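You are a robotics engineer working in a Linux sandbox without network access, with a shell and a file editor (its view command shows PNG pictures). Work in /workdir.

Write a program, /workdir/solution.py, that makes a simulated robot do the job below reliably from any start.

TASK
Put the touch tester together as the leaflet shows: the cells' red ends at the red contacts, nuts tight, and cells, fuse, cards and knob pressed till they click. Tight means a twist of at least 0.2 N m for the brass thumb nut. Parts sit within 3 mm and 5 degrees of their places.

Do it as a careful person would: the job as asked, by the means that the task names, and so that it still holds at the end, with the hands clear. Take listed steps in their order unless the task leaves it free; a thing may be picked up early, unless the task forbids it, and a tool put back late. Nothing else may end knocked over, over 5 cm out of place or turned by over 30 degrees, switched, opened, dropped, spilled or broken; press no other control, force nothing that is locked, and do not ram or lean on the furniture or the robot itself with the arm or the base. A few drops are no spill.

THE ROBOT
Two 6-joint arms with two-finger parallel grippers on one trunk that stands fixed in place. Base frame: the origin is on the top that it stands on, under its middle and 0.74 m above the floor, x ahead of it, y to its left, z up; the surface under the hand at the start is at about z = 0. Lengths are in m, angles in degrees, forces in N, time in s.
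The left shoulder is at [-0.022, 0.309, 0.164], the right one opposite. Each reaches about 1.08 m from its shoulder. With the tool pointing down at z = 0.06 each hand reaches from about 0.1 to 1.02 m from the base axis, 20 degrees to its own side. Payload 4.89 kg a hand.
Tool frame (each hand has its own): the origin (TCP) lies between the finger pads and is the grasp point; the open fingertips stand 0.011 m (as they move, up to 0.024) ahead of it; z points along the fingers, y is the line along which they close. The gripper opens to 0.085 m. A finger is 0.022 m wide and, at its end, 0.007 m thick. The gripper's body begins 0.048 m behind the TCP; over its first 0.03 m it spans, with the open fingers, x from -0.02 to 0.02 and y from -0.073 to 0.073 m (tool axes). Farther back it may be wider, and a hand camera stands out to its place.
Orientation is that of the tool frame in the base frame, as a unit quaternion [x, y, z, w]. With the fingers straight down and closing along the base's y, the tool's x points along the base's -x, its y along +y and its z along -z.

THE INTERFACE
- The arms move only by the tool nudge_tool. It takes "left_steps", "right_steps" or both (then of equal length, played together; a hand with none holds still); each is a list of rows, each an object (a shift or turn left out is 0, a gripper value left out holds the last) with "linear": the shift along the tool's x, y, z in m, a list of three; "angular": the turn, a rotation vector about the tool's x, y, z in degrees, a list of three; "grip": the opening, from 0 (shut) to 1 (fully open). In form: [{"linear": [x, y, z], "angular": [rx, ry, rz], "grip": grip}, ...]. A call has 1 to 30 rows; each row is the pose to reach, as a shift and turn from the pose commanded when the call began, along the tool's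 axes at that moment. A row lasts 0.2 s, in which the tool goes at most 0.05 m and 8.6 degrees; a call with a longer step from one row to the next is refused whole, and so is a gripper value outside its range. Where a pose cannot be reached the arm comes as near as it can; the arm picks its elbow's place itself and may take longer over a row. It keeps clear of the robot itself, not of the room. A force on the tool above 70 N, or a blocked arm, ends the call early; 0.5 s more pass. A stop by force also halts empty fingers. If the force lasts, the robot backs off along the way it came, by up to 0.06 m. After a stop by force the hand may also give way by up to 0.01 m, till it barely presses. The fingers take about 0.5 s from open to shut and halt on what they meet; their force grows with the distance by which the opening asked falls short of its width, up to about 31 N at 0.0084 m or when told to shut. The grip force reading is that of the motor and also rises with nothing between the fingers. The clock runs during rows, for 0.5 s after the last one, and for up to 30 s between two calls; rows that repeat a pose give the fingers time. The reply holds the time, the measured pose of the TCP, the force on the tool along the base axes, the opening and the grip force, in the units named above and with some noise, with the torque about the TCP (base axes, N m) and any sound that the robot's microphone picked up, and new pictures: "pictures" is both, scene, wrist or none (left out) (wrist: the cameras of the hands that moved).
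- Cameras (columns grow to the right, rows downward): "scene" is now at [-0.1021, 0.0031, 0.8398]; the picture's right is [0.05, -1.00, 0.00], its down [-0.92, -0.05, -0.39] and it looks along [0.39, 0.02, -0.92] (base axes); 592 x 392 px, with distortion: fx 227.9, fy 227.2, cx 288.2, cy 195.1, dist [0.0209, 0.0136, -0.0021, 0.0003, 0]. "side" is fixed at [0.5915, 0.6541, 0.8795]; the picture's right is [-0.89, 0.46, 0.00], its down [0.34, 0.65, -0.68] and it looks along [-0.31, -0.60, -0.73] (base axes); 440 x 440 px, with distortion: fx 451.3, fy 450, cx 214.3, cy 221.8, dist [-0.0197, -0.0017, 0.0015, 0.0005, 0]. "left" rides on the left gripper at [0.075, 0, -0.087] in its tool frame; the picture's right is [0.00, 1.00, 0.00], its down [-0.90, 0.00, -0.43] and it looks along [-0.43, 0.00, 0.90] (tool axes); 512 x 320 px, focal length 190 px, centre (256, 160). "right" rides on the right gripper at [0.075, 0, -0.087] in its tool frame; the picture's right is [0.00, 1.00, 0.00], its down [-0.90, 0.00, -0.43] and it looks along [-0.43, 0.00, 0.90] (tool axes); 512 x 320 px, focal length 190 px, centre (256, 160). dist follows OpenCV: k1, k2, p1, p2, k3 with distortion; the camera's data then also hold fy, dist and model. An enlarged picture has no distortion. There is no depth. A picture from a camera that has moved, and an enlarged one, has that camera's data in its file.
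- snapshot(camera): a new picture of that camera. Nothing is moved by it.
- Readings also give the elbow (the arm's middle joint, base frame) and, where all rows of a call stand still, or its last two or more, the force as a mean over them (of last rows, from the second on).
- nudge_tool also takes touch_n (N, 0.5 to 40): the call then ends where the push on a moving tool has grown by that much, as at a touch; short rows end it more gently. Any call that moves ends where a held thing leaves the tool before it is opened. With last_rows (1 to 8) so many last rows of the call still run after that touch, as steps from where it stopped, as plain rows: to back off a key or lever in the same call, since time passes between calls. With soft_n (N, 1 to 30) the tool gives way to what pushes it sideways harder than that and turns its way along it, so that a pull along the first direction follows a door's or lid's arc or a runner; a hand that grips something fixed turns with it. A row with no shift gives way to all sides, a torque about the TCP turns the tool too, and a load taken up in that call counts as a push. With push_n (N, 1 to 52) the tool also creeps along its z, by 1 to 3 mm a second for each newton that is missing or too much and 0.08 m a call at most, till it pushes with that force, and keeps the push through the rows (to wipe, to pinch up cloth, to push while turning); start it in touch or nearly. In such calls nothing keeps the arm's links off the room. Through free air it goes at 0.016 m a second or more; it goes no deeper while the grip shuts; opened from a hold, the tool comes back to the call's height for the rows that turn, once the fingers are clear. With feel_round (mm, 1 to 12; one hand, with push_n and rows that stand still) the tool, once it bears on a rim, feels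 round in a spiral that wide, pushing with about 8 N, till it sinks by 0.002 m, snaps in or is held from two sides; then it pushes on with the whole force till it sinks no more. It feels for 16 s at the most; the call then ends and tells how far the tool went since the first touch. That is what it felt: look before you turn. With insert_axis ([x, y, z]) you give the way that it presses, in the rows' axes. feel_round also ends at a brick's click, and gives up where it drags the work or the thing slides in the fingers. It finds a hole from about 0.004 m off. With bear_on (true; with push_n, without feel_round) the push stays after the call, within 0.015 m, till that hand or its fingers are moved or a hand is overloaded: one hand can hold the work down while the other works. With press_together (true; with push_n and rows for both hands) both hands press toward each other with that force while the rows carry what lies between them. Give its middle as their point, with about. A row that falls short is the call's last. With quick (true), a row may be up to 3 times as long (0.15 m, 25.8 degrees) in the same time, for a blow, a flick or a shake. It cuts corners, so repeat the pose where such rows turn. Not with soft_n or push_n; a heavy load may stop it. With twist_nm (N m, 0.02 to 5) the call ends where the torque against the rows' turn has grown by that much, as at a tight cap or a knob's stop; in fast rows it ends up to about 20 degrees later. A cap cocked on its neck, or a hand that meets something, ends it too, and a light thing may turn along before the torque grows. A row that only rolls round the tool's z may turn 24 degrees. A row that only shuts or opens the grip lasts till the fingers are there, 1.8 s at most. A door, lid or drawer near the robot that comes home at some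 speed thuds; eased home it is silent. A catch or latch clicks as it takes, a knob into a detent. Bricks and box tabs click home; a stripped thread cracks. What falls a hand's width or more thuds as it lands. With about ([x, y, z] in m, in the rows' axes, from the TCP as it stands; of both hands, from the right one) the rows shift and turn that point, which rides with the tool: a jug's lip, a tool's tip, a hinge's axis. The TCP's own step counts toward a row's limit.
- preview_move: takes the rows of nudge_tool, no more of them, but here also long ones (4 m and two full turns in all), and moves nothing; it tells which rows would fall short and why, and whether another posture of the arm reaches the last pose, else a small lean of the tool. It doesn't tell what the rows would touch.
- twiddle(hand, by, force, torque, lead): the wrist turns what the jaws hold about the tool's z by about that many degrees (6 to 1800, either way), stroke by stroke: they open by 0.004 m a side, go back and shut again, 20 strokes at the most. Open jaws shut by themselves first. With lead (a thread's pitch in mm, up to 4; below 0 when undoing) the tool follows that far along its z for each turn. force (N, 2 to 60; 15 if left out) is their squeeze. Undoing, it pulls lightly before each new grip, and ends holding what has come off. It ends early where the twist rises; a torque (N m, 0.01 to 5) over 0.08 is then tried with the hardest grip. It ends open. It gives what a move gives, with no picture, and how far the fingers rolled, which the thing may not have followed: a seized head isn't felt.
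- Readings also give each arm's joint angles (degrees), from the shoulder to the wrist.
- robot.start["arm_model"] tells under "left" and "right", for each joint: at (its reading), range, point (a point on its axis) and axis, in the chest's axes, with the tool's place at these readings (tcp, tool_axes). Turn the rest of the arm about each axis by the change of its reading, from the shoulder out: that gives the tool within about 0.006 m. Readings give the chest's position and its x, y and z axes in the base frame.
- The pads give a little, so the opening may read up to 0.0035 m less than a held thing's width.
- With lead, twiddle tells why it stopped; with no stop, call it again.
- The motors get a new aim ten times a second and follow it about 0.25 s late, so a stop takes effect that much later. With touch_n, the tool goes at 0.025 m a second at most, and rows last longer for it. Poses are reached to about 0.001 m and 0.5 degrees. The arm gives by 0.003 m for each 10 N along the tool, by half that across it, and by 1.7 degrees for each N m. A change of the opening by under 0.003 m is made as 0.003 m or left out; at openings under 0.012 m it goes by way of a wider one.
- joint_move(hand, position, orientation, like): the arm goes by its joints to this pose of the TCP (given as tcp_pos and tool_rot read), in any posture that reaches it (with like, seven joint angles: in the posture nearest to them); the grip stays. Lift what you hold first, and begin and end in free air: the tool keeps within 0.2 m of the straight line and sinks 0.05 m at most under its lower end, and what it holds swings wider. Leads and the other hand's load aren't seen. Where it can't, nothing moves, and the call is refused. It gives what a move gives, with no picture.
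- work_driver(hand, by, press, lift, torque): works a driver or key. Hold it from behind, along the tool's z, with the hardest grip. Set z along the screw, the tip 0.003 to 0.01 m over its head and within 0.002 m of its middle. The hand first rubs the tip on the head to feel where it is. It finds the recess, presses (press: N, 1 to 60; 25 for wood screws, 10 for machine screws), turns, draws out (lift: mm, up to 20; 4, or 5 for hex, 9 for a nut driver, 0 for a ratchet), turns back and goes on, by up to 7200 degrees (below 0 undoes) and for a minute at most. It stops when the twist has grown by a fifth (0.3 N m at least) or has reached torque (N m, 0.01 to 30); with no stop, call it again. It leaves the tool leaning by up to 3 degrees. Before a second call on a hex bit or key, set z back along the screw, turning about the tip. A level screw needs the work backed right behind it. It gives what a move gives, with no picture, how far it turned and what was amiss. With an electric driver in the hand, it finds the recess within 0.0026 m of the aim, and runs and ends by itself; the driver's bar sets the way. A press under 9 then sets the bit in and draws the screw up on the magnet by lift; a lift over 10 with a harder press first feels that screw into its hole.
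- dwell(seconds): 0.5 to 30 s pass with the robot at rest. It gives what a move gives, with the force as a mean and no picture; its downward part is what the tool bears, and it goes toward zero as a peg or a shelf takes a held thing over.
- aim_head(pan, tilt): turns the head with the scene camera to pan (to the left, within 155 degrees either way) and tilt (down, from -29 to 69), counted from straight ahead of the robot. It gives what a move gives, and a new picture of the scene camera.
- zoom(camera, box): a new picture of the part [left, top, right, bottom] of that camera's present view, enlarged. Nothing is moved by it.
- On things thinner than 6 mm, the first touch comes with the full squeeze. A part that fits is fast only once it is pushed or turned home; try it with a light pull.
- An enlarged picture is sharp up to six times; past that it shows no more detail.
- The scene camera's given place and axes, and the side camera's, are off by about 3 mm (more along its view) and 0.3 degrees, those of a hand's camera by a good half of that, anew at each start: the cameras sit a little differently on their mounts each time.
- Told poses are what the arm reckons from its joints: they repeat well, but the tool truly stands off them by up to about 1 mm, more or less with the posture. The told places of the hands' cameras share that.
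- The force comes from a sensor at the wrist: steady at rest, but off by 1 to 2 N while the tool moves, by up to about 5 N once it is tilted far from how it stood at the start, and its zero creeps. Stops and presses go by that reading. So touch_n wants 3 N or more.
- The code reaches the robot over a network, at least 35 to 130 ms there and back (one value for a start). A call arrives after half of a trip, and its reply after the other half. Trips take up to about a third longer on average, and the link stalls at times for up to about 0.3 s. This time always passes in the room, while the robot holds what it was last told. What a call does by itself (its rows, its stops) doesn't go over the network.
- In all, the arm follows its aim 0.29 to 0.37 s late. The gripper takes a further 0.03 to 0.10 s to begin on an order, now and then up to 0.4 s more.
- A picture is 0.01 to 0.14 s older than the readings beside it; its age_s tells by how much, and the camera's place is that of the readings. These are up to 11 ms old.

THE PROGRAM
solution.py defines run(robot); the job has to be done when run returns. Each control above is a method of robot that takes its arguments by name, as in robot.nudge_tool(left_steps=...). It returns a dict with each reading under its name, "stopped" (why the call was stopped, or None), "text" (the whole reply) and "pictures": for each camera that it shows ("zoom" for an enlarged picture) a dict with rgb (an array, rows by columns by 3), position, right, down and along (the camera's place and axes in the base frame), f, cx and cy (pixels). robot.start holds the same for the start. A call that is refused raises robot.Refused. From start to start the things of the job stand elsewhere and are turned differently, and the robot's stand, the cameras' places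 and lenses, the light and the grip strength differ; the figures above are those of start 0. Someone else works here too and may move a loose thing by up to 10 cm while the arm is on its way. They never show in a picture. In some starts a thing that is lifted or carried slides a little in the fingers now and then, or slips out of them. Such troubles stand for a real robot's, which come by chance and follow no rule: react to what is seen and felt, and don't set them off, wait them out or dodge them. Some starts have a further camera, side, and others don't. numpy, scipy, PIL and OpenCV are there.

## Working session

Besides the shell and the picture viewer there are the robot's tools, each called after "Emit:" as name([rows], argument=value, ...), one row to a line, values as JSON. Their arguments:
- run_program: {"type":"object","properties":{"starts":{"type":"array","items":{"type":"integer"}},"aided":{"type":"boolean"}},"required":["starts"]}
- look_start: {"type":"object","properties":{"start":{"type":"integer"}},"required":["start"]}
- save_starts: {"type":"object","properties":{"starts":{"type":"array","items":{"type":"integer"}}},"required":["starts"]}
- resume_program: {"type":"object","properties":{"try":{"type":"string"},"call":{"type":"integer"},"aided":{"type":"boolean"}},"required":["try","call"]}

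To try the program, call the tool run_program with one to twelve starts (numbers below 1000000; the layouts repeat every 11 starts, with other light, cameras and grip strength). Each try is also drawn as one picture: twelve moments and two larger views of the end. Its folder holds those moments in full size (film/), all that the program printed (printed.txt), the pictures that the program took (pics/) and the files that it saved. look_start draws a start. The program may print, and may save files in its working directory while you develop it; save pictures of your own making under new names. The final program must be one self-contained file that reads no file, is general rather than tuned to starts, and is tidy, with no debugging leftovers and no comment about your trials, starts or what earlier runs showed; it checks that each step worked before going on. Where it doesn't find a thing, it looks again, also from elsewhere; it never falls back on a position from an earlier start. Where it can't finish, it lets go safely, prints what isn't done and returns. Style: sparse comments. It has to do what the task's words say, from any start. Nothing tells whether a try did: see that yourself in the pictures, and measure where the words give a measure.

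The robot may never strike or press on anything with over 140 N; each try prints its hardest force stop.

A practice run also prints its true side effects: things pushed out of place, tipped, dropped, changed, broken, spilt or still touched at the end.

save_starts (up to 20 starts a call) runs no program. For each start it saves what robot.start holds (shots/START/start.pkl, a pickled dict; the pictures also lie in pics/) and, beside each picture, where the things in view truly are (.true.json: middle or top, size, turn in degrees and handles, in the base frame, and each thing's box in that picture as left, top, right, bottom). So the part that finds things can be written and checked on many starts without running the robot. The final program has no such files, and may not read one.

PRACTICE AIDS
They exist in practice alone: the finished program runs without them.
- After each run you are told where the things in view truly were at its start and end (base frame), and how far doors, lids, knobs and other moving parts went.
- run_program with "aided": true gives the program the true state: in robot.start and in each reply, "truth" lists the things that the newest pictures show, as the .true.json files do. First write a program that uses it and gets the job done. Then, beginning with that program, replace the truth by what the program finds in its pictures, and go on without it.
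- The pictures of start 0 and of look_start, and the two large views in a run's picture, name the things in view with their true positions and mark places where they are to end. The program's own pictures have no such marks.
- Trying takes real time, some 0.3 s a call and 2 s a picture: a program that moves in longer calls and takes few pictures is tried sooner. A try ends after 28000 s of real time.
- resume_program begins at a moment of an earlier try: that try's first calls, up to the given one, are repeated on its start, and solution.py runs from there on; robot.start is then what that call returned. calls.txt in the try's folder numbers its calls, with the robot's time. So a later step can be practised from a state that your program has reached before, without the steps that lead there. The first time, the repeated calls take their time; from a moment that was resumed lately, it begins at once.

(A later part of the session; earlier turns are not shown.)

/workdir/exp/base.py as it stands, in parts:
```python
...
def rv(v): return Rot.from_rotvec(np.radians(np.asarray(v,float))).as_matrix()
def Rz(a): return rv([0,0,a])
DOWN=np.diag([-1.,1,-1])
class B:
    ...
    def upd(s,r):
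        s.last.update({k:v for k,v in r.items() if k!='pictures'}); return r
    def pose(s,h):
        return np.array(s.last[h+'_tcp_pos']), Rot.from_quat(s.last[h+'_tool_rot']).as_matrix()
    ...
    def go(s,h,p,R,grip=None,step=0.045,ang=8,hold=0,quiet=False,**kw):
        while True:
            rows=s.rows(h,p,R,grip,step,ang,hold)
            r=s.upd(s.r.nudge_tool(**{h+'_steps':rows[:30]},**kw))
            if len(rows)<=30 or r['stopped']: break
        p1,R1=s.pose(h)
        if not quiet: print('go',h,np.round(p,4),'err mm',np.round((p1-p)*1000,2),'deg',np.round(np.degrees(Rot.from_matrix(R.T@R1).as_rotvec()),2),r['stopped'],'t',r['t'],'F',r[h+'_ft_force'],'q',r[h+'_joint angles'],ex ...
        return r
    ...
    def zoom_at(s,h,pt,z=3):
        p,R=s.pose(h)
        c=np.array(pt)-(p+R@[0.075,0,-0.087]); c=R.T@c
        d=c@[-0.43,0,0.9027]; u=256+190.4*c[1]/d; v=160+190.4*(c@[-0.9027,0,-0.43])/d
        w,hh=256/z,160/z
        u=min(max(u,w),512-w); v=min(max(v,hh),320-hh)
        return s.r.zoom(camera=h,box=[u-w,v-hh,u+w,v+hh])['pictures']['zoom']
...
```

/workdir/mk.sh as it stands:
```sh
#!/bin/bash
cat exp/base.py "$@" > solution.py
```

Emit:
run_program(starts=[3])

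```text
start 3: the program ran to its end; ended at 20 s after 27 calls; force stops 0; side effects: none; picture: runs/004_start3/film.png
truly, at the start (base frame, m): touch tester chassis middle [0.3, 0.01, 0.026], turned -91.0 degrees; main board middle [0.111, -0.165, 0.018], turned -88.0 degrees; tester cover middle [0.329, 0.267, 0.014], turned -13.0 degrees; cell middle [0.189, -0.377, 0.009], turned 67.0 degrees; cell middle [0.323, -0.445, 0.011], turned -66.0 degrees; fuse middle [0.434, -0.132, 0.003], turned 59.0 degrees; brass thumb nut middle [0.062, 0.19, 0.007], turned 105.0 degrees; brass thumb nut middle [0.22, 0.449, 0.007], turned 23.0 degrees; round knob middle [0.116, 0.317, 0.008], turned 15.0 degrees; red model card middle [0.322, -0.204, 0.026], turned -88.0 degrees; blue model card middle [0.326, -0.3, 0.026], turned -88.0 degrees; yellow model card middle [0.324, -0.268, 0.026], turned -88.0 degrees; white model card middle [0.32, -0.173, 0.026], turned -88.0 degrees; tester leaflet middle [0.574, -0.006, 0.133], turned -89.0 degrees; sealed cragfil carton middle [0.617, -0.435, 0.052], turned -92.0 degrees; cell rest middle [0.362, -0.388, 0.007], turned -81.0 degrees
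truly, at the end (base frame, m): touch tester chassis middle [0.3, 0.01, 0.026], turned -91.0 degrees; main board middle [0.111, -0.165, 0.018], turned -88.0 degrees; tester cover middle [0.329, 0.267, 0.014], turned -13.0 degrees; cell middle [0.189, -0.377, 0.009], turned 67.0 degrees; cell middle [0.323, -0.445, 0.011], turned -66.0 degrees; fuse middle [0.434, -0.132, 0.003], turned 59.0 degrees; brass thumb nut middle [0.062, 0.19, 0.007], turned 105.0 degrees; brass thumb nut middle [0.22, 0.449, 0.007], turned 23.0 degrees; round knob middle [0.116, 0.317, 0.008], turned 15.0 degrees; red model card middle [0.322, -0.204, 0.026], turned -88.0 degrees; blue model card middle [0.326, -0.3, 0.026], turned -88.0 degrees; yellow model card middle [0.324, -0.268, 0.026], turned -88.0 degrees; white model card middle [0.32, -0.173, 0.026], turned -88.0 degrees; slotted card holder middle [0.323, -0.236, 0.009], turned -88.0 degrees; cell rest middle [0.362, -0.388, 0.007], turned -81.0 degrees; ribbed board rest middle [0.213, -0.225, 0.007], turned -90.0 degrees
d', 'text', 'right hand would fall short', 'pictures']
[0.25, -0.42, 0.02] right hand would fall short: row 3 (row 3: the arm would meet the robot's body; short by 0.056 m and 0.0 degrees; another posture of the arm reaches the last pose) ['stopped', 'text', 'right hand would fall short', 'pictures']
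[0.3, -0.42, 0.02] right hand would fall short: row 3 (row 3: the arm would meet the robot's body; short by 0.019 m and 0.0 degrees; no clear posture reaches the last pose from here; it does with the tool turned by [-11.0, 11.0, 0.0] degrees about the base axes) ['stopped', 'text', 'right hand would fall short', 'pictures']
[0.35, -0.42, 0.02] every row is in reach ['stopped', 'text', 'every row is in reach', 'pictures']
[0.2, -0.5, 0.02] right hand would fall short: row 3, 4 (row 3: the arm would meet the robot's body; short by 0.042 m and 0.0 degrees; no clear posture reaches the last pose from here; it does with the tool turned by [-21.0, 21.0, 0.0] degrees about the base axes) ['stopped', 'text', 'right hand would fall short', 'pictures']
6.182151556015015
go right [ 0.35 -0.3   0.2 ] err mm [ 0.7 -0.1 -0.2] deg [0.11 0.   0.  ] None t 11.3 F [-0.4, 0.1, 0.1] q [-2.7, -27.2, 0.0, 132.0, 104.8, 90.1, -2.7] ["right joints allow a turn about the tool's z of: [170.0, -170.0]"]
0.0851 0.1
go right [ 0.35 -0.3   0.2 ] err mm [-0.1  0.2 -0.1] deg [0.11 0.   0.  ] None t 13.0 F [-0.5, 0.1, 0.1] q [-2.6, -27.4, 0.0, 132.1, 104.7, 90.1, -2.7] ["right joints allow a turn about the tool's z of: [170.0, -170.0]"]
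0.064 0.1
go right [ 0.35 -0.3   0.2 ] err mm [-0.2  0.3  0.9] deg [-0.34 -0.23  0.  ] None t 14.7 F [0.4, 0.2, 0.4] q [-3.1, -27.7, 0.0, 132.1, 104.6, 89.6, -3.1] ["right joints allow a turn about the tool's z of: [170.0, -170.0]"]
0.042 0.0
go right [ 0.35 -0.3   0.2 ] err mm [-0.4  0.3 -0.3] deg [0.   0.46 0.  ] None t 16.3 F [-0.1, 0.0, 0.2] q [-2.7, -27.1, 0.0, 131.8, 104.3, 90.0, -2.8] ["right joints allow a turn about the tool's z of: [170.0, -170.0]"]
0.0211 0.2
go right [ 0.35 -0.3   0.2 ] err mm [ 0.3 -0.6 -0.2] deg [0.11 0.   0.  ] None t 18.0 F [-0.1, 0.5, 0.2] q [-2.8, -27.3, 0.0, 132.1, 104.8, 90.1, -2.9] ["right joints allow a turn about the tool's z of: [170.0, -170.0]"]
0.0084 0.1
go right [ 0.35 -0.3   0.2 ] err mm [ 0.3 -0.7 -0.2] deg [0.11 0.   0.  ] None t 19.6 F [0.0, 0.2, 0.0] q [-2.8, -27.3, 0.0, 132.1, 104.8, 90.1, -2.9] ["right joints allow a turn about the tool's z of: [170.0, -170.0]"]
0.0 28.1
13.257286787033081
13.583877325057983
```

```bash
cd /workdir; cat $(ls -d runs/* | tail -1)/printed.txt
```

```text
go right [ 0.35 -0.3   0.35] err mm [-0.5 -0.1 -0.1] deg [ 0.34 -0.11  0.  ] None t 1.5 F [-0.4, 0.4, -0.1] q [-2.6, -28.8, 0.0, 110.7, 82.0, 90.3, -2.6] ["right joints allow a turn about the tool's z of: [170.0, -170.0]"]
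go right [ 0.35 -0.3   0.35] err mm [ 0.6 -0.2 -0.2] deg [-0.34 -0.11  0.  ] None t 2.5 F [-0.1, 0.3, -0.2] q [-3.2, -28.8, 0.0, 110.7, 82.0, 89.6, -3.2] ["right joints allow a turn about the tool's z of: [170.0, -170.0]"]
go right [ 0.35 -0.3   0.35] err mm [-0.1 -0.1  0.3] deg [0.   0.46 0.  ] None t 3.4 F [0.4, 0.1, -0.1] q [-2.8, -28.5, 0.0, 110.4, 81.5, 90.0, -2.8] ["right joints allow a turn about the tool's z of: [170.0, -170.0]"]
2.0230276584625244
go right [ 0.35 -0.3   0.2 ] err mm [-0.1  0.   0.1] deg [0.11 0.   0.  ] None t 5.4 F [-0.1, 0.3, 0.8] q [-2.7, -27.4, 0.0, 132.0, 104.7, 90.1, -2.7] ["right joints allow a turn about the tool's z of: [170.0, -170.0]"]
go right [ 0.35 -0.3   0.2 ] err mm [ 0.9 -0.2  0.1] deg [0.11 0.   0.  ] None t 6.3 F [-0.5, 0.1, 0.8] q [-2.7, -27.2, 0.0, 132.0, 104.8, 90.1, -2.7] ["right joints allow a turn about the tool's z of: [170.0, -170.0]"]
go right [ 0.3505 -0.3     0.2   ] err mm [-1.   0.2 -0.1] deg [-0.34 -0.23  0.  ] None t 7.3 F [-0.4, 0.4, 0.3] q [-3.1, -27.7, 0.0, 132.2, 104.7, 89.6, -3.1] ["right joints allow a turn about the tool's z of: [170.0, -170.0]"]
go right [ 0.351 -0.3    0.2  ] err mm [ 0.7 -0.2 -0.1] deg [0.11 0.   0.  ] None t 8.2 F [-0.4, 0.1, 0.2] q [-2.7, -27.1, 0.0, 131.9, 104.9, 90.1, -2.8] ["right joints allow a turn about the tool's z of: [170.0, -170.0]"]
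go right [ 0.351  -0.3002  0.2   ] err mm [-0.3  0.1 -0.2] deg [0.11 0.   0.  ] None t 9.2 F [-0.5, 0.0, 0.2] q [-2.7, -27.2, 0.0, 132.0, 104.8, 90.1, -2.7] ["right joints allow a turn about the tool's z of: [170.0, -170.0]"]
5.412953615188599
[0.16, -0.343, 0.02] right hand would fall short: row 2, 3 (row 2: the arm would meet the robot's body; short by 0.041 m and 0.0 degrees; no clear posture reaches the last pose from here) ['stopped', 'text', 'right hand would fall short', 'pictures']
[0.083, -0.174, 0.02] right hand would fall short: row 4 (row 4: the arm would meet the robot's body; short by 0.042 m and 0.0 degrees; no clear posture reaches the last pose from here; it does with the tool turned by [-15.0, 0.0, 0.0] degrees about the base axes) ['stopped', 'text', 'right hand would fall short', 'pictures']
[0.25, -0.42, 0.02] right hand would fall short: row 3 (row 3: the arm would meet the robot's body; short by 0.056 m and 0.0 degrees; another posture of the arm reaches the last pose) ['stopped', 'text', 'right hand would fall short', 'pictures']
[0.3, -0.42, 0.02] right hand would fall short: row 3 (row 3: the arm would meet the robot's body; short by 0.019 m and 0.0 degrees; no clear posture reaches the last pose from here; it does with the tool turned by [-11.0, 11.0, 0.0] degrees about the base axes) ['stopped', 'text', 'right hand would fall short', 'pictures']
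[0.35, -0.42, 0.02] every row is in reach ['stopped', 'text', 'every row is in reach', 'pictures']
[0.2, -0.5, 0.02] right hand would fall short: row 3, 4 (row 3: the arm would meet the robot's body; short by 0.042 m and 0.0 degrees; no clear posture reaches the last pose from here; it does with the tool turned by [-21.0, 21.0, 0.0] degrees about the base axes) ['stopped', 'text', 'right hand would fall short', 'pictures']
6.182151556015015
go right [ 0.35 -0.3   0.2 ] err mm [ 0.7 -0.1 -0.2] deg [0.11 0.   0.  ] None t 11.3 F [-0.4, 0.1, 0.1] q [-2.7, -27.2, 0.0, 132.0, 104.8, 90.1, -2.7] ["right joints allow a turn about the tool's z of: [170.0, -170.0]"]
0.0851 0.1
go right [ 0.35 -0.3   0.2 ] err mm [-0.1  0.2 -0.1] deg [0.11 0.   0.  ] None t 13.0 F [-0.5, 0.1, 0.1] q [-2.6, -27.4, 0.0, 132.1, 104.7, 90.1, -2.7] ["right joints allow a turn about the tool's z of: [170.0, -170.0]"]
0.064 0.1
go right [ 0.35 -0.3   0.2 ] err mm [-0.2  0.3  0.9] deg [-0.34 -0.23  0.  ] None t 14.7 F [0.4, 0.2, 0.4] q [-3.1, -27.7, 0.0, 132.1, 104.6, 89.6, -3.1] ["right joints allow a turn about the tool's z of: [170.0, -170.0]"]
0.042 0.0
go right [ 0.35 -0.3   0.2 ] err mm [-0.4  0.3 -0.3] deg [0.   0.46 0.  ] None t 16.3 F [-0.1, 0.0, 0.2] q [-2.7, -27.1, 0.0, 131.8, 104.3, 90.0, -2.8] ["right joints allow a turn about the tool's z of: [170.0, -170.0]"]
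0.0211 0.2
go right [ 0.35 -0.3   0.2 ] err mm [ 0.3 -0.6 -0.2] deg [0.11 0.   0.  ] None t 18.0 F [-0.1, 0.5, 0.2] q [-2.8, -27.3, 0.0, 132.1, 104.8, 90.1, -2.9] ["right joints allow a turn about the tool's z of: [170.0, -170.0]"]
0.0084 0.1
go right [ 0.35 -0.3   0.2 ] err mm [ 0.3 -0.7 -0.2] deg [0.11 0.   0.  ] None t 19.6 F [0.0, 0.2, 0.0] q [-2.8, -27.3, 0.0, 132.1, 104.8, 90.1, -2.9] ["right joints allow a turn about the tool's z of: [170.0, -170.0]"]
0.0 28.1
13.257286787033081
13.583877325057983
```

```bash
cd /workdir; cat > exp/kin.py <<'E'
MIR=np.diag([1.,-1,1]); ZZ=np.array([0,0,1.])
def fk(h,q):
    a,q2,_,q4,q5,q6,q7=np.radians(q)
    e=np.array([np.cos(a),np.sin(a),0]); n=np.array([-np.sin(a),np.cos(a),0])
    d=lambda t: np.cos(t)*ZZ+np.sin(t)*e
    B0=np.array([0.06,-0.42,0.164]); S=B0+0.138*n; E=S+0.425*d(q2); E2=E-0.131*n
    W1=E2+0.392*d(q2+q4); W2=W1+0.127*n; ph=q2+q4-q5+np.pi/2; g=d(ph); W3=W2+0.1*g
    z=np.cos(q6)*n+np.sin(q6)*d(ph+np.pi/2)
    x=-g*np.cos(q7)+np.cross(z,-g)*np.sin(q7); R=np.c_[x,np.cross(z,x),z]
    P=np.array([B0,S,E,E2,W1,W2,W3,W3+0.242*z])
    if h=='left': P=P@MIR; R=MIR@R@MIR
    return P,R
def ik(h,p,R,flip=False):
    p=np.array(p,float)
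    if h=='left': p=MIR@p; R=MIR@R@MIR
    z=R[:,2]; W=p-0.242*z-[0.06,-0.42,0.164]; r=math.hypot(W[0],W[1])
    if r<0.135: return None
    a=math.atan2(W[1],W[0])-math.asin(0.134/r)
    e=np.array([np.cos(a),np.sin(a),0]); n=np.array([-np.sin(a),np.cos(a),0])
    q6=math.acos(np.clip(z@n,-1,1))*(-1 if flip else 1)
    k=(z-math.cos(q6)*n)/math.sin(q6)
    ph=math.atan2(k@e,k[2])-np.pi/2; g=np.cos(ph)*ZZ+np.sin(ph)*e
    V=W-0.1*g; x,y=V@e,V[2]; c=(x*x+y*y-0.425**2-0.392**2)/(2*0.425*0.392)
    if abs(c)>1: return None
    q4=math.acos(c); q2=math.atan2(x,y)-math.atan2(0.392*math.sin(q4),0.425+0.392*c)
    q5=(math.degrees(q2+q4-ph)+90+76)%360-76
    q7=math.atan2(R[:,0]@np.cross(z,-g),R[:,0]@-g)
    return np.array([(math.degrees(a)+180)%360-180,math.degrees(q2),0,math.degrees(q4),q5,math.degrees(q6),math.degrees(q7)])
E
cat > exp/e2.py <<'E'
import pickle,re
def tilted(yaw,az,t): return rv([-np.sin(np.radians(az))*t,np.cos(np.radians(az))*t,0])@Rz(yaw)@DOWN
def run(robot):
    b=B(robot); rng=np.random.default_rng(0); out=[]
    b.go('left',[0.25,0.8,0.35],DOWN)
    b.go('right',[0.4,-0.3,0.3],DOWN)
    for h in ('left','right'):
        p,R=b.pose(h); print(ik(h,p,R).round(1),b.last[h+'_joint angles'], fk(h,b.last[h+'_joint angles'])[0][-1]-p)
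    h='right'; p0,R0=b.pose(h)
    def row(p,R): return dict(linear=list(R0.T@(p-p0)),angular=list(np.degrees(Rot.from_matrix(R0.T@R).as_rotvec())))
    for i in range(900):
        mode=i%3
        if mode<2:
            a=rng.uniform(-100,110); e=np.array([np.cos(np.radians(a)),np.sin(np.radians(a)),0])
            z=rng.choice([0.01,rng.uniform(0.01,0.3)])
            base=np.array([0.06,-0.42,z]); A=base+0.36*e; Z=base+0.06*e
            t=rng.choice([0,rng.uniform(0,55),rng.uniform(20,55)]); R=tilted(np.clip(a+rng.uniform(-170,170)*(mode==1),-150,150),a+rng.uniform(-70,70),t)
        else:
            y=rng.uniform(-0.15,0.5); z=rng.choice([0.02,rng.uniform(0.01,0.35)])
            A=np.array([0.32,y,z]); Z=np.array([0.02,y,z]); R=tilted(rng.uniform(-100,170),rng.uniform(-180,180),rng.choice([0,rng.uniform(0,30)]))
        poses=[]
        a0=np.arctan2(p0[1]+0.42,p0[0]-0.06); a1=np.arctan2(A[1]+0.42,A[0]-0.06); r1=np.hypot(A[1]+0.42,A[0]-0.06)
        w=Rot.from_matrix(R0.T@R).as_rotvec()
        for k in range(1,6):
            f=k/5; aa=a0+(a1-a0)*f; rr=0.36+(r1-0.36)*f*f
            poses.append((np.array([0.06+rr*np.cos(aa),-0.42+rr*np.sin(aa),p0[2]+(A[2]-p0[2])*f]),R0@Rot.from_rotvec(w*f).as_matrix()))
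        for k in range(1,26): poses.append((A+(Z-A)*k/25,R))
        try: txt=robot.preview_move(right_steps=[row(*x) for x in poses])['text']
        except robot.Refused as e: txt='REF '+str(e)
        out.append((poses,txt))
    pickle.dump((out,b.last['left_joint angles']),open('probe.pkl','wb'))
    # settling behaviour of small commanded steps
    b.go(h,[0.35,-0.2,0.15],DOWN,hold=3,quiet=True)
    p1,R1=b.pose(h); c=np.zeros(3); log=[]
    for d in [(0,0,0)]*3+[(0.3,0,0)]*6+[(-0.3,0,0)]*8+[(0,0.3,0)]*6+[(0,-0.3,0)]*8+[(0,0,-20),(0,0,20)]*3+[(0,0,-5),(0,0,5)]*3:
        d=np.array(d)/1000; c=c+d
        r=b.upd(robot.nudge_tool(right_steps=[dict(linear=list(d))]))
        p,R=b.pose(h); log.append((d*1000,(R1.T@(p-p1)-c)*1000,np.degrees(Rot.from_matrix(R1.T@R).as_rotvec()),r['right_joint angles']))
        if len(log)%6==0:
            r=b.upd(robot.dwell(seconds=1));p,R=b.pose(h); log.append((d*0+9,(R1.T@(p-p1)-c)*1000,np.degrees(Rot.from_matrix(R1.T@R).as_rotvec()),r['right_joint angles']))
    open('settle.txt','w').write('\n'.join(' '.join(str(np.round(x,2)) for x in l) for l in log))
E
./mk.sh exp/kin.py exp/e2.py
```

```text
(no output)
```

Emit:
run_program(starts=[3], aided=true)

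```text
start 3: the program ran to its end; ended at 154 s after 954 calls; force stops 0; side effects: none; picture: runs/005_start3/film.png
truly, at the start (base frame, m): touch tester chassis middle [0.3, 0.01, 0.026], turned -91.0 degrees; main board middle [0.111, -0.165, 0.018], turned -88.0 degrees; tester cover middle [0.329, 0.267, 0.014], turned -13.0 degrees; cell middle [0.189, -0.377, 0.009], turned 67.0 degrees; cell middle [0.323, -0.445, 0.011], turned -66.0 degrees; fuse middle [0.434, -0.132, 0.003], turned 59.0 degrees; brass thumb nut middle [0.062, 0.19, 0.007], turned 105.0 degrees; brass thumb nut middle [0.22, 0.449, 0.007], turned 23.0 degrees; round knob middle [0.116, 0.317, 0.008], turned 15.0 degrees; red model card middle [0.322, -0.204, 0.026], turned -88.0 degrees; blue model card middle [0.326, -0.3, 0.026], turned -88.0 degrees; yellow model card middle [0.324, -0.268, 0.026], turned -88.0 degrees; white model card middle [0.32, -0.173, 0.026], turned -88.0 degrees; tester leaflet middle [0.574, -0.006, 0.133], turned -89.0 degrees; sealed cragfil carton middle [0.617, -0.435, 0.052], turned -92.0 degrees; cell rest middle [0.362, -0.388, 0.007], turned -81.0 degrees
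truly, at the end (base frame, m): touch tester chassis middle [0.3, 0.01, 0.026], turned -91.0 degrees; main board middle [0.111, -0.165, 0.018], turned -88.0 degrees; tester cover middle [0.329, 0.267, 0.014], turned -13.0 degrees; cell middle [0.189, -0.377, 0.009], turned 67.0 degrees; cell middle [0.323, -0.445, 0.011], turned -66.0 degrees; fuse middle [0.434, -0.132, 0.003], turned 59.0 degrees; brass thumb nut middle [0.062, 0.19, 0.007], turned 105.0 degrees; brass thumb nut middle [0.22, 0.449, 0.007], turned 23.0 degrees; round knob middle [0.116, 0.317, 0.008], turned 15.0 degrees; red model card middle [0.322, -0.204, 0.026], turned -88.0 degrees; blue model card middle [0.326, -0.3, 0.026], turned -88.0 degrees; yellow model card middle [0.324, -0.268, 0.026], turned -88.0 degrees; white model card middle [0.32, -0.173, 0.026], turned -88.0 degrees; slotted card holder middle [0.323, -0.236, 0.009], turned -88.0 degrees; ribbed board rest middle [0.213, -0.225, 0.007], turned -90.0 degrees; cell rest middle [0.362, -0.388, 0.007], turned -81.0 degrees
go left [0.25 0.8  0.35] err mm [ 0.1  0.6 -0.5] deg [ 0.23 -0.11 -0.11] None t 4.5 F [-1.0, 0.1, 0.7] q [-81.8, -11.9, 0.0, 100.2, 88.1, 89.9, -81.8] ["left joints allow a turn about the tool's z of: [90.0, -250.0]"]
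go right [ 0.4 -0.3  0.3] err mm [-0.8  0.3  0.2] deg [ 0.34 -0.11  0.  ] None t 5.9 F [0.5, 0.6, 0.4] q [-2.1, -21.7, 0.0, 114.2, 92.5, 90.3, -2.2] ["right joints allow a turn about the tool's z of: [170.0, -170.0]"]
[-81.8 -12.    0.  100.2  88.3  90.  -81.6] [-81.7, -12.0, 0.0, 100.3, 88.3, 90.0, -81.7] [ 0.00033913 -0.00050471 -0.0001581 ]
[ -2.1 -21.8   0.  114.2  92.6  90.3  -2.1] [-2.1, -21.7, 0.0, 114.2, 92.5, 90.3, -2.2] [-7.62852689e-05  8.69987921e-05 -4.14139669e-04]
```

```bash
cd /workdir; R=$(ls -d runs/* | tail -1); ls $R; cat $R/settle.txt; python3 -c "
import pickle,re,collections
o,_=pickle.load(open('$R/probe.pkl','rb'))
c=collections.Counter(re.sub(r'[-\d.]+(, )?','',t) for p,t in o)
for k,v in c.most_common(12): print(v,k)
"
```

```text
calls.txt
film
film.png
pics
printed.txt
probe.pkl
settle.txt
solution.py
[0. 0. 0.] [ 0.  -0.1 -0.1] [0. 0. 0.] [ 15.4 -14.8   0.  132.5 117.8  89.7  15.4]
[0. 0. 0.] [ 0.  -0.1 -0.1] [0. 0. 0.] [ 15.4 -14.8   0.  132.5 117.8  89.7  15.4]
[0. 0. 0.] [ 0.  -0.1 -0.1] [0. 0. 0.] [ 15.4 -14.8   0.  132.5 117.8  89.7  15.4]
[0.3 0.  0. ] [-0.3 -0.1 -0.1] [0. 0. 0.] [ 15.5 -14.8   0.  132.5 117.8  89.7  15.4]
[0.3 0.  0. ] [-0.6 -0.1 -0.1] [0. 0. 0.] [ 15.5 -14.8   0.  132.5 117.8  89.7  15.4]
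[0.3 0.  0. ] [ 0.2 -0.1 -0.1] [0. 0. 0.] [ 15.5 -14.9   0.  132.6 117.8  89.7  15.5]
[9. 9. 9.] [ 0.1 -0.1 -0.1] [0. 0. 0.] [ 15.5 -14.9   0.  132.6 117.7  89.7  15.5]
[0.3 0.  0. ] [-0.2 -0.1 -0.1] [0. 0. 0.] [ 15.5 -14.9   0.  132.6 117.7  89.7  15.5]
[0.3 0.  0. ] [-0.5 -0.1 -0.1] [0. 0. 0.] [ 15.5 -14.9   0.  132.6 117.7  89.7  15.5]
[0.3 0.  0. ] [-0.  -0.5 -0.2] [0. 0. 0.] [ 15.5 -15.1   0.  132.7 117.7  89.7  15.5]
[-0.3  0.   0. ] [ 0.2 -0.4 -0.1] [0. 0. 0.] [ 15.5 -15.1   0.  132.7 117.7  89.7  15.5]
[-0.3  0.   0. ] [ 0.5 -0.4 -0.2] [0. 0. 0.] [ 15.5 -15.1   0.  132.7 117.7  89.7  15.5]
[9. 9. 9.] [ 0.5 -0.4 -0.2] [0. 0. 0.] [ 15.5 -15.1   0.  132.7 117.7  89.7  15.5]
[-0.3  0.   0. ] [-0.  -0.7 -0.1] [0. 0. 0.] [ 15.4 -14.9   0.  132.6 117.7  89.7  15.4]
[-0.3  0.   0. ] [ 0.3 -0.7 -0.1] [0. 0. 0.] [ 15.4 -15.    0.  132.6 117.7  89.7  15.4]
[-0.3  0.   0. ] [ 0.6 -0.7 -0.1] [0. 0. 0.] [ 15.4 -15.    0.  132.6 117.7  89.7  15.4]
[-0.3  0.   0. ] [-0.  -0.1 -0. ] [0. 0. 0.] [ 15.5 -14.7   0.  132.5 117.8  89.7  15.4]
[-0.3  0.   0. ] [ 0.3 -0.2 -0. ] [0. 0. 0.] [ 15.5 -14.8   0.  132.5 117.8  89.7  15.4]
[9. 9. 9.] [ 0.3 -0.1 -0. ] [0. 0. 0.] [ 15.5 -14.8   0.  132.5 117.8  89.7  15.4]
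[-0.3  0.   0. ] [ 0.6 -0.2 -0. ] [0. 0. 0.] [ 15.5 -14.8   0.  132.5 117.8  89.7  15.4]
[0.  0.3 0. ] [ 0.7 -0.5 -0. ] [0. 0. 0.] [ 15.5 -14.8   0.  132.5 117.8  89.7  15.4]
[0.  0.3 0. ] [0.3  0.3  0.11] [0.11 0.   0.  ] [ 15.6 -14.6   0.  132.4 117.9  89.8  15.6]
[0.  0.3 0. ] [ 0.3  -0.    0.11] [0. 0. 0.] [ 15.6 -14.6   0.  132.4 117.9  89.7  15.6]
[0.  0.3 0. ] [ 0.3  -0.3   0.11] [0. 0. 0.] [ 15.6 -14.6   0.  132.4 117.9  89.7  15.6]
[9. 9. 9.] [ 0.3  -0.3   0.11] [0. 0. 0.] [ 15.6 -14.6   0.  132.4 117.9  89.7  15.6]
[0.  0.3 0. ] [ 0.3  -0.6   0.11] [0. 0. 0.] [ 15.6 -14.6   0.  132.4 117.9  89.7  15.6]
[0.  0.3 0. ] [ 0.1  -0.1   0.11] [0. 0. 0.] [ 15.7 -14.5   0.  132.3 117.9  89.8  15.7]
[ 0.  -0.3  0. ] [0.1  0.2  0.11] [0. 0. 0.] [ 15.7 -14.5   0.  132.3 117.9  89.7  15.7]
[ 0.  -0.3  0. ] [ 0.4  -0.3   0.21] [0. 0. 0.] [ 15.6 -14.6   0.  132.5 117.9  89.7  15.6]
[ 0.  -0.3  0. ] [ 0.4  -0.    0.21] [0. 0. 0.] [ 15.6 -14.6   0.  132.4 117.9  89.7  15.6]
[9. 9. 9.] [ 0.4  -0.    0.21] [0. 0. 0.] [ 15.6 -14.6   0.  132.4 117.9  89.7  15.6]
[ 0.  -0.3  0. ] [0.4  0.3  0.21] [0. 0. 0.] [ 15.6 -14.6   0.  132.4 117.9  89.7  15.6]
[ 0.  -0.3  0. ] [0.4  0.6  0.11] [0. 0. 0.] [ 15.6 -14.6   0.  132.4 117.9  89.7  15.6]
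[ 0.  -0.3  0. ] [-0.5 -0.5  0.4] [0. 0. 0.] [ 15.4 -14.6   0.  132.5 117.9  89.7  15.3]
[ 0.  -0.3  0. ] [-0.5 -0.2  0.4] [0. 0. 0.] [ 15.4 -14.6   0.  132.5 117.9  89.7  15.3]
[ 0.  -0.3  0. ] [-0.5  0.1  0.4] [0. 0. 0.] [ 15.4 -14.6   0.  132.5 117.9  89.7  15.3]
[9. 9. 9.] [-0.5  0.1  0.4] [0. 0. 0.] [ 15.4 -14.6   0.  132.5 117.9  89.7  15.3]
[  0.   0. -20.] [-0.    0.02  0.2 ] [0. 0. 0.] [ 15.3 -16.3   0.  130.4 114.1  89.7  15.3]
[ 0.  0. 20.] [-0.2  -0.4  -0.41] [0.11 0.11 0.  ] [ 15.3 -14.7   0.  132.5 117.7  89.7  15.3]
[  0.   0. -20.] [ 0.2  -0.18 -0.51] [0. 0. 0.] [ 15.3 -16.4   0.  130.3 114.   89.7  15.3]
[ 0.  0. 20.] [ 0.3  -0.3  -0.21] [0.11 0.11 0.  ] [ 15.3 -14.8   0.  132.5 117.7  89.7  15.3]
[  0.   0. -20.] [ 0.2  -0.18  0.29] [0. 0. 0.] [ 15.3 -16.3   0.  130.4 114.1  89.7  15.3]
[9. 9. 9.] [ 0.2  -0.18  0.39] [0. 0. 0.] [ 15.3 -16.3   0.  130.4 114.1  89.7  15.3]
[ 0.  0. 20.] [-0.   -0.3  -0.21] [0.11 0.11 0.  ] [ 15.3 -14.7   0.  132.4 117.7  89.7  15.3]
[ 0.  0. -5.] [ 0.2  -0.17 -0.5 ] [0. 0. 0.] [ 15.3 -15.2   0.  132.  116.8  89.7  15.3]
[0. 0. 5.] [ 0.1  -0.3   0.19] [0. 0. 0.] [ 15.3 -14.7   0.  132.5 117.8  89.7  15.3]
[ 0.  0. -5.] [-0.1  -0.17 -0.4 ] [0. 0. 0.] [ 15.3 -15.2   0.  132.  116.8  89.7  15.3]
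[0. 0. 5.] [-0.  -0.2 -0. ] [0. 0. 0.] [ 15.3 -14.7   0.  132.5 117.8  89.7  15.3]
[9. 9. 9.] [-0.  -0.2 -0.1] [0. 0. 0.] [ 15.3 -14.8   0.  132.5 117.8  89.7  15.3]
[ 0.  0. -5.] [ 0.1  -0.17 -0.2 ] [0. 0. 0.] [ 15.3 -15.2   0.  132.  116.8  89.7  15.3]
[0. 0. 5.] [ 0.2 -0.2  0.1] [0. 0. 0.] [ 15.3 -14.7   0.  132.5 117.8  89.7  15.3]584 right hand would fall short: row  (row : the arm would meet the robot's body; short by  m and  degrees; no clear posture reaches the last pose from here)
103 every row is in reach
80 right hand would fall short: row  (row : the arm would meet the other arm; short by  m and  degrees; no clear posture reaches the last pose from here)
63 right hand would fall short: row  (row : the arm would meet the robot's body; short by  m and  degrees; no clear posture reaches the last pose from here; it does with the tool turned by [] degrees about the base axes)
24 right hand would fall short: row  (row : the arm would meet the other arm; short by  m and  degrees; no clear posture reaches the last pose from here; it does with the tool turned by [] degrees about the base axes)
15 right hand would fall short: row  (row : joint  at its end ( is at the shoulder); short by  m and  degrees; no clear posture reaches the last pose from here)
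14 right hand would fall short: row  (row : the arm would meet the other arm; short by  m and  degrees; another posture of the arm reaches the last pose)
10 right hand would fall short: row  (row : the arm can't take that pose from this posture; short by  m and  degrees; no clear posture reaches the last pose from here; it does with the tool turned by [] degrees about the base axes)
3 right hand would fall short: row  (row : joint  at its end ( is at the shoulder); short by  m and  degrees; no clear posture reaches the last pose from here; it does with the tool turned by [] degrees about the base axes)
3 right hand would fall short: row  (row : the arm would meet the robot's body; short by  m and  degrees; another posture of the arm reaches the last pose)
1 right hand would fall short: row  (row : the arm is stretched; short by  m and  degrees; no clear posture reaches the last pose from here)
```

```bash
cd /workdir; cat > exp/fitcol.py <<'E'
import pickle,re,sys
exec(open('exp/base.py').read()); exec(open('exp/kin.py').read())
def segd(a,b,c,d):
    t=np.linspace(0,1,41)[:,None]; P=a+(b-a)*t; v=d-c
    s=np.clip((P-c)@v/max(v@v,1e-12),0,1)[:,None]
    return np.linalg.norm(P-c-s*v,axis=1).min()
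def caps(h,q):
    P,R=fk(h,q); B0,S,E,E2,W1,W2,W3,T=P; n=(S-B0)/0.138; u=(E-S)/0.425; f=(W1-E2)/0.392; g=(W3-W2)/0.1; z=R[:,2]
    return dict(base=(B0-[0,0,0.164],B0-[0,0,0.1],0.075),sh=(B0-[0,0,0.1],B0+[0,0,0.02],0.06),sh2=(S-0.1*n,S+0.02*n,0.06),up=(S,S+0.4*u,0.05),
      el=(E2+0.02*n,E2+0.14*n,0.055),fo=(E2+0.01*f,E2+0.39*f,0.038),w1=(W1-0.02*n,W1+0.12*n,0.04),w2=(W2-0.01*g,W2+0.11*g,0.04),w3=(W3-0.02*z,W3+0.1*z,0.04),
      body=(T-0.14*z,T-0.08*z,0.0375),cam=(T+R@[0.075,0,-0.087],T+R@[0.075,0,-0.087],0.02),
      f1=(T+R@[0,0.05,-0.07],T+R@[0,0.05,0],0.015),f2=(T+R@[0,-0.05,-0.07],T+R@[0,-0.05,0],0.015))
mast=dict(m0=(np.array([0,0,0.]),np.array([0,0,0.08]),0.045),m1=(np.array([0.04,0,0.1]),np.array([-0.08,0,0.1]),0.025),m2=(np.array([0,0,0.1]),np.array([-0.15,0,0.8]),0.02))
if __name__=='__main__':
  o,ql=pickle.load(open('runs/005_start3/probe.pkl','rb'))
  rows=[]
  for poses,t in o:
    m=re.search(r"\(row (\d+): the arm would meet the robot's body",t)
    if not m: continue
    k=int(m.group(1))-1
    if k<6: continue
    res=[]
    for kk in (k-1,k):
        q=ik('right',*poses[kk])
        if q is None: break
        c=caps('right',q); c.update(mast)
        d={(a,b):segd(*c[a][:2],*c[b][:2])-c[a][2]-c[b][2] for a in('fo','w1','w2','w3','body','cam','f1','f2','el','up') for b in ('base','sh','sh2','up','m0','m1','m2') if not(a in('el','up') and b[0]!='m') and (a,b)!=('fo','up')}
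        res.append((d,q))
    if len(res)<2: continue
    key=min(res[1][0],key=res[1][0].get)
    rows.append((key,res[0][0][key],res[1][0][key],res[0][1][3],res[1][1][3]))
  import collections
  for key,n in collections.Counter(r[0] for r in rows).most_common():
    a=np.array([r[1:] for r in rows if r[0]==key])
    print(key,n,'ok',np.percentile(a[:,0]*1000,[0,10,50,90]).round(),'bad',np.percentile(a[:,1]*1000,[10,50,90,100]).round(),'elbow ok',np.percentile(a[:,2],[0,10,50,90,100]).round(),'bad',np.percentile(a[:,3],[0,10,50,90,100]).round())
E
python3 exp/fitcol.py
```

```text
('w1', 'sh') 128 ok [38. 42. 44. 46.] bad [30. 32. 34. 40.] elbow ok [157. 158. 159. 159. 159.] bad [159. 160. 160. 160. 161.]
('f1', 'sh2') 113 ok [ 9. 15. 25. 34.] bad [ 3. 11. 23. 37.] elbow ok [127. 132. 139. 149. 156.] bad [128. 133. 140. 150. 157.]
('cam', 'sh2') 80 ok [ 6. 11. 21. 38.] bad [-1. 11. 26. 33.] elbow ok [146. 150. 157. 159. 159.] bad [146. 151. 158. 160. 161.]
('f1', 'base') 49 ok [-5.  8. 21. 32.] bad [-3. 10. 20. 33.] elbow ok [144. 148. 154. 158. 160.] bad [146. 150. 156. 160. 161.]
('f2', 'base') 33 ok [-11.   8.  22.  33.] bad [-2. 10. 22. 31.] elbow ok [147. 148. 155. 158. 159.] bad [149. 150. 157. 159. 161.]
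('el', 'm2') 33 ok [-3.  2. 16. 47.] bad [-10.  -2.  11.  75.] elbow ok [ 91. 127. 133. 149. 156.] bad [ 91. 127. 134. 150. 157.]
('f2', 'sh2') 25 ok [12. 16. 25. 38.] bad [ 6. 13. 27. 36.] elbow ok [128. 132. 140. 147. 157.] bad [130. 132. 141. 149. 159.]
('cam', 'base') 23 ok [19. 25. 38. 42.] bad [15. 27. 32. 34.] elbow ok [150. 151. 156. 159. 159.] bad [151. 153. 157. 160. 161.]
('w2', 'm2') 22 ok [-6. -4.  2.  9.] bad [-13.  -7.   2.   5.] elbow ok [102. 110. 114. 124. 133.] bad [102. 110. 114. 124. 133.]
('f1', 'm1') 13 ok [-21. -14.  -7.   1.] bad [-24. -12.  -6.  11.] elbow ok [124. 126. 137. 146. 153.] bad [124. 126. 138. 146. 153.]
('cam', 'm1') 8 ok [-37. -37. -26. -15.] bad [-37. -28. -18. -16.] elbow ok [125. 127. 134. 144. 144.] bad [125. 127. 134. 144. 144.]
('f2', 'sh') 8 ok [15. 18. 22. 32.] bad [ 7. 14. 22. 23.] elbow ok [127. 129. 134. 147. 153.] bad [128. 129. 135. 147. 154.]
('body', 'm1') 8 ok [-20. -19. -13.  -2.] bad [-29. -23. -13.  -0.] elbow ok [131. 131. 138. 146. 149.] bad [131. 131. 138. 146. 149.]
('w2', 'up') 8 ok [40. 41. 44. 49.] bad [31. 33. 39. 39.] elbow ok [158. 158. 159. 159. 159.] bad [159. 159. 160. 161. 161.]
('f2', 'm0') 7 ok [ 2.  4.  8. 11.] bad [-6. -1.  1.  5.] elbow ok [106. 113. 127. 149. 150.] bad [106. 113. 127. 149. 150.]
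('f1', 'sh') 6 ok [11. 15. 25. 30.] bad [ 4. 17. 20. 20.] elbow ok [131. 131. 134. 142. 144.] bad [131. 131. 135. 144. 145.]
('f1', 'm0') 6 ok [2. 3. 6. 9.] bad [-4. -2.  2.  4.] elbow ok [114. 118. 125. 138. 147.] bad [114. 118. 125. 138. 147.]
('f2', 'm1') 4 ok [-11. -10.  -7.  -2.] bad [-19. -15.  -9.  -7.] elbow ok [126. 127. 136. 148. 148.] bad [126. 127. 136. 148. 148.]
('cam', 'm0') 4 ok [-18. -17. -15. -10.] bad [-19. -17. -14. -14.] elbow ok [120. 121. 132. 147. 149.] bad [120. 121. 133. 147. 149.]
('w3', 'm2') 4 ok [-8. -8. -6. -1.] bad [-17. -12. -10. -10.] elbow ok [122. 125. 134. 138. 140.] bad [124. 126. 134. 138. 140.]
('cam', 'm2') 4 ok [-5. -4.  2.  7.] bad [-15.  -9.  -2.  -1.] elbow ok [133. 135. 141. 144. 145.] bad [133. 135. 141. 144. 145.]
('f2', 'm2') 2 ok [-5. -4. -2.  0.] bad [-15. -11.  -8.  -7.] elbow ok [110. 112. 119. 126. 128.] bad [110. 112. 119. 126. 128.]
('f1', 'up') 2 ok [25. 26. 26. 27.] bad [17. 17. 18. 18.] elbow ok [129. 129. 129. 129. 129.] bad [130. 130. 130. 130. 130.]
('body', 'm2') 2 ok [-5. -3.  7. 17.] bad [-15.  -5.   5.   8.] elbow ok [128. 128. 128. 128. 128.] bad [128. 128. 128. 128. 128.]
('f1', 'm2') 1 ok [-2. -2. -2. -2.] bad [-14. -14. -14. -14.] elbow ok [103. 103. 103. 103. 103.] bad [103. 103. 103. 103. 103.]
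('w3', 'm1') 1 ok [7. 7. 7. 7.] bad [3. 3. 3. 3.] elbow ok [136. 136. 136. 136. 136.] bad [136. 136. 136. 136. 136.]
('cam', 'sh') 1 ok [26. 26. 26. 26.] bad [15. 15. 15. 15.] elbow ok [156. 156. 156. 156. 156.] bad [158. 158. 158. 158. 158.]
```

```bash
cd /workdir; cat > mont.py <<'E'
import sys,glob
from PIL import Image,ImageDraw
def mont(fs,out,cols=3,scale=1.0,gamma=1.0):
    ims=[Image.open(f).convert('RGB') if isinstance(f,str) else f for f in fs]
    w=int(max(i.width for i in ims)*scale);h=int(max(i.height for i in ims)*scale)
    W=Image.new('RGB',(w*min(cols,len(ims)),h*((len(ims)+cols-1)//cols)))
    for k,(f,im) in enumerate(zip(fs,ims)):
        if gamma!=1: im=im.point(lambda v:int(255*(v/255)**gamma))
        im=im.resize((int(im.width*scale),int(im.height*scale)),Image.LANCZOS)
        if isinstance(f,str): ImageDraw.Draw(im).text((2,2),f.split('/')[-1][:-4],fill=(255,255,0))
        W.paste(im,((k%cols)*w,(k//cols)*h))
    W.save(out)
if __name__=='__main__':
    # mont.py RUN nums(comma/ranges) [cols scale gamma]
    run=sorted(glob.glob(f'runs/{int(sys.argv[1]):03d}_*'))[0] if '_' not in sys.argv[1] else 'runs/'+sys.argv[1]
    ns=[]
    for p in sys.argv[2].split(','):
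        a=p.split('-'); ns+=list(range(int(a[0]),int(a[-1])+1))
    fs=[f for n in ns for f in sorted(glob.glob(f'{run}/pics/{n:03d}_*.png'))]
    a=sys.argv[3:]
    mont(fs,'v/m.png',int(a[0]) if a else 3,float(a[1]) if len(a)>1 else 1,float(a[2]) if len(a)>2 else 1)
E
ls runs/004_start3/pics; python3 mont.py 4 1-30 3 1 0.6
```

```text
000_left.json
000_left.png
000_right.json
000_right.png
000_scene.json
000_scene.png
000_side.json
000_side.png
018_right.json
018_right.png
020_right.json
020_right.png
022_right.json
022_right.png
024_right.json
024_right.png
027_right.json
027_right.png
029_right.json
029_right.png
030_zoom.json
030_zoom.png
```

View /workdir/v/m.png

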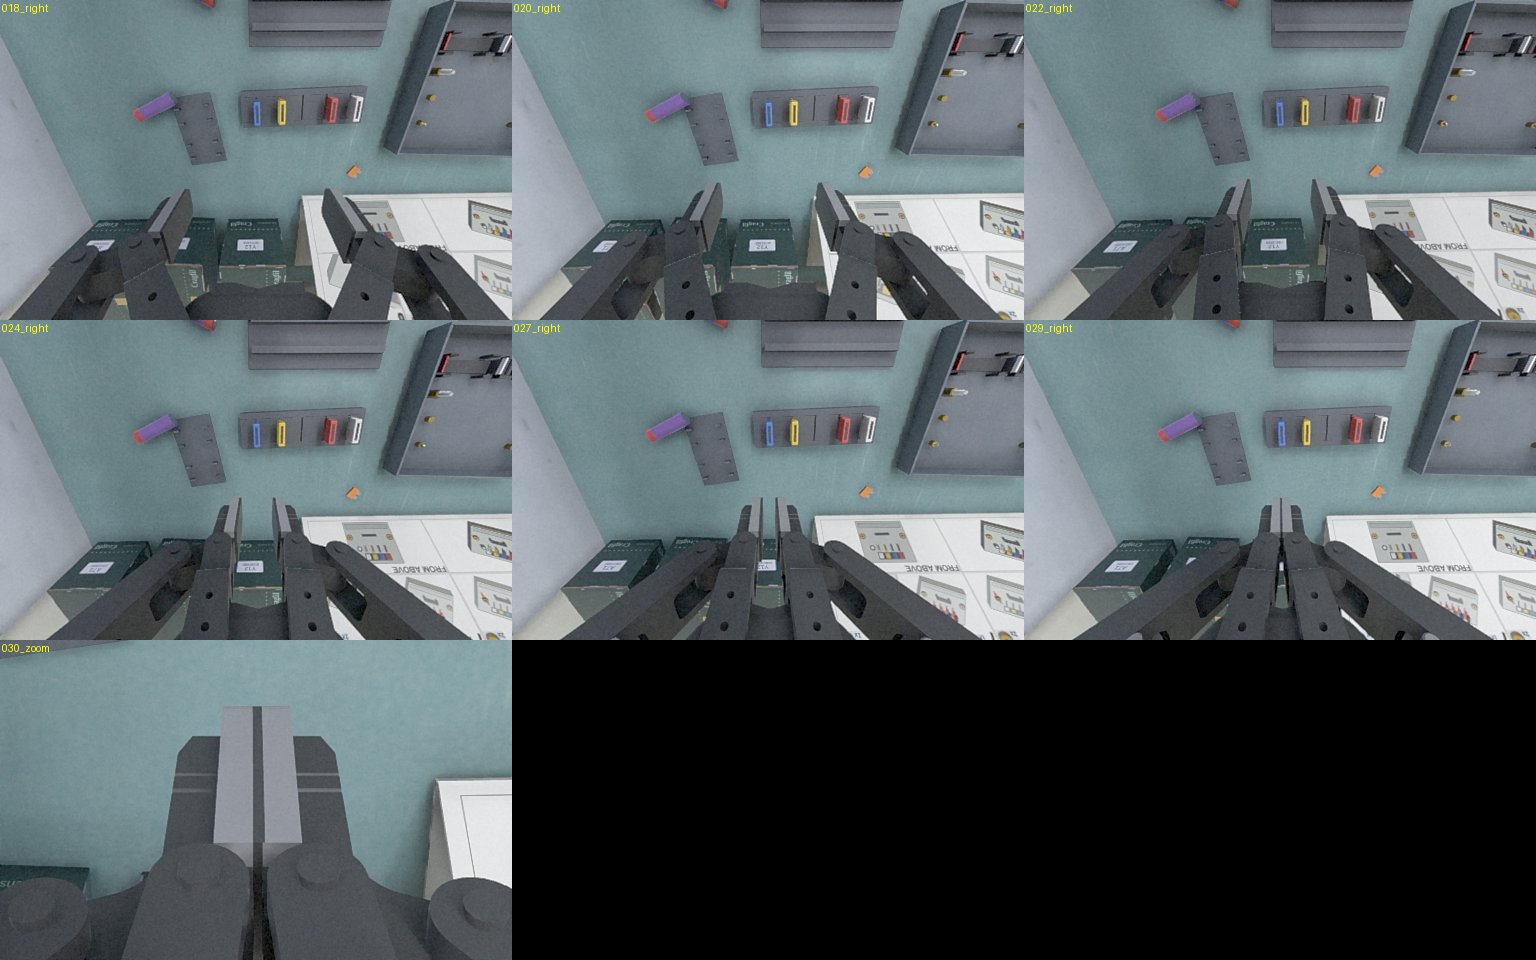

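```bash
cd /workdir
cat > exp/e3.py <<'E'
def run(robot):
    b=B(robot)
    def view(h,tg,yaw,height,zs,tilt=0):
        R=Rz(yaw)@DOWN@rv([0,tilt,0]); ray=R@np.array([-0.25,0,0.97]); cam=np.array(tg)-ray*height/abs(ray[2])
        p=cam-R@[0.075,0,-0.087]
        p0,R0=b.pose(h)
        y0=np.degrees(np.arctan2(-R0[1,0],-R0[0,0]))
        if abs(y0-yaw)>150: b.go(h,(p+p0)/2+[0,0,0.03],Rz((y0+yaw)/2)@DOWN,quiet=True)
        r=b.go(h,p,R,hold=3,quiet=True)
        e=np.linalg.norm(b.pose(h)[0]-p)
        if e>0.003 or r['stopped']: print('short',h,tg,yaw,e,r['stopped'])
        for pt,z in zs: b.zoom_at(h,pt,z)
        print(h,np.round(tg,3),yaw,len(zs))
    b.go('left',[0.3,0.65,0.35],DOWN,quiet=True)
    h='right'
    b.go(h,[0.35,-0.3,0.2],DOWN,quiet=True)
    for g in (1,0.75,0.5,0.25,0):
        r=b.go(h,[0.35,-0.3,0.2],DOWN,grip=g,hold=5,quiet=True); w=r[h+'_gripper_width']; print(w)
        for s in ((-1,1) if g>0.3 else (0,)): b.zoom_at(h,np.array([0.339,-0.3+s*w/2,0.2]),5)
    b.go(h,[0.35,-0.3,0.2],DOWN,grip=1,hold=3,quiet=True)
    C=np.array([0.3,0.01,0.015])
    L=lambda x,y,z=0.015: np.array([0.3,0.01,0])+Rz(-91)@[x,y,z]
    for yaw in (-90,0,90,170):
        view(h,C,yaw,0.22,[(C,1.7),(L(0,-0.058),6),(L(-0.05,-0.058),4),(L(0.05,-0.058),4),(L(0.08,0),3.5),(L(-0.08,0),3.5)])
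    Fu=[0.434,-0.132,0.003]
    for yaw in (90,0,-60): view(h,Fu,yaw,0.13,[(Fu,6)])
    Ca=np.array([0.323,-0.236,0.03])
    for yaw in (-90,0,90): view(h,Ca,yaw,0.14,[(Ca,1.8),([0.322,-0.204,0.03],4)])
    Ce=[0.323,-0.445,0.011]
    for yaw in (0,60): view(h,Ce,yaw,0.22,[(Ce,5),([0.362,-0.388,0.007],3)])
    b.go(h,[0.35,-0.2,0.2],DOWN,quiet=True)
    Bo=np.array([0.111,-0.165,0.01])
    for yaw,t in ((90,0),(150,0),(150,-15),(60,0)): view(h,Bo,yaw,0.18,[(Bo,2.2),(Bo+[0,0.045,0],4.5),(Bo+[0,-0.045,0],4.5)],t)
    b.go(h,[0.35,-0.2,0.25],Rz(60)@DOWN,quiet=True)
    b.go(h,[0.35,-0.45,0.3],DOWN,quiet=True)
    h='left'
    Co=np.array([0.329,0.267,0.005])
    for yaw in (90,0,-90,-170): view(h,Co,yaw,0.2,[(Co,1.6),(Co+Rz(-13)@[0,-0.03,0.01],4),(Co+Rz(-13)@[0.04,0.03,0],4)])
    N=[0.22,0.449,0.007]
    for yaw in (-170,-110): view(h,N,yaw,0.2,[(N,6),([0.116,0.317,0.008],6)])
E
./mk.sh exp/kin.py exp/e3.py
```

```text
(no output)
```

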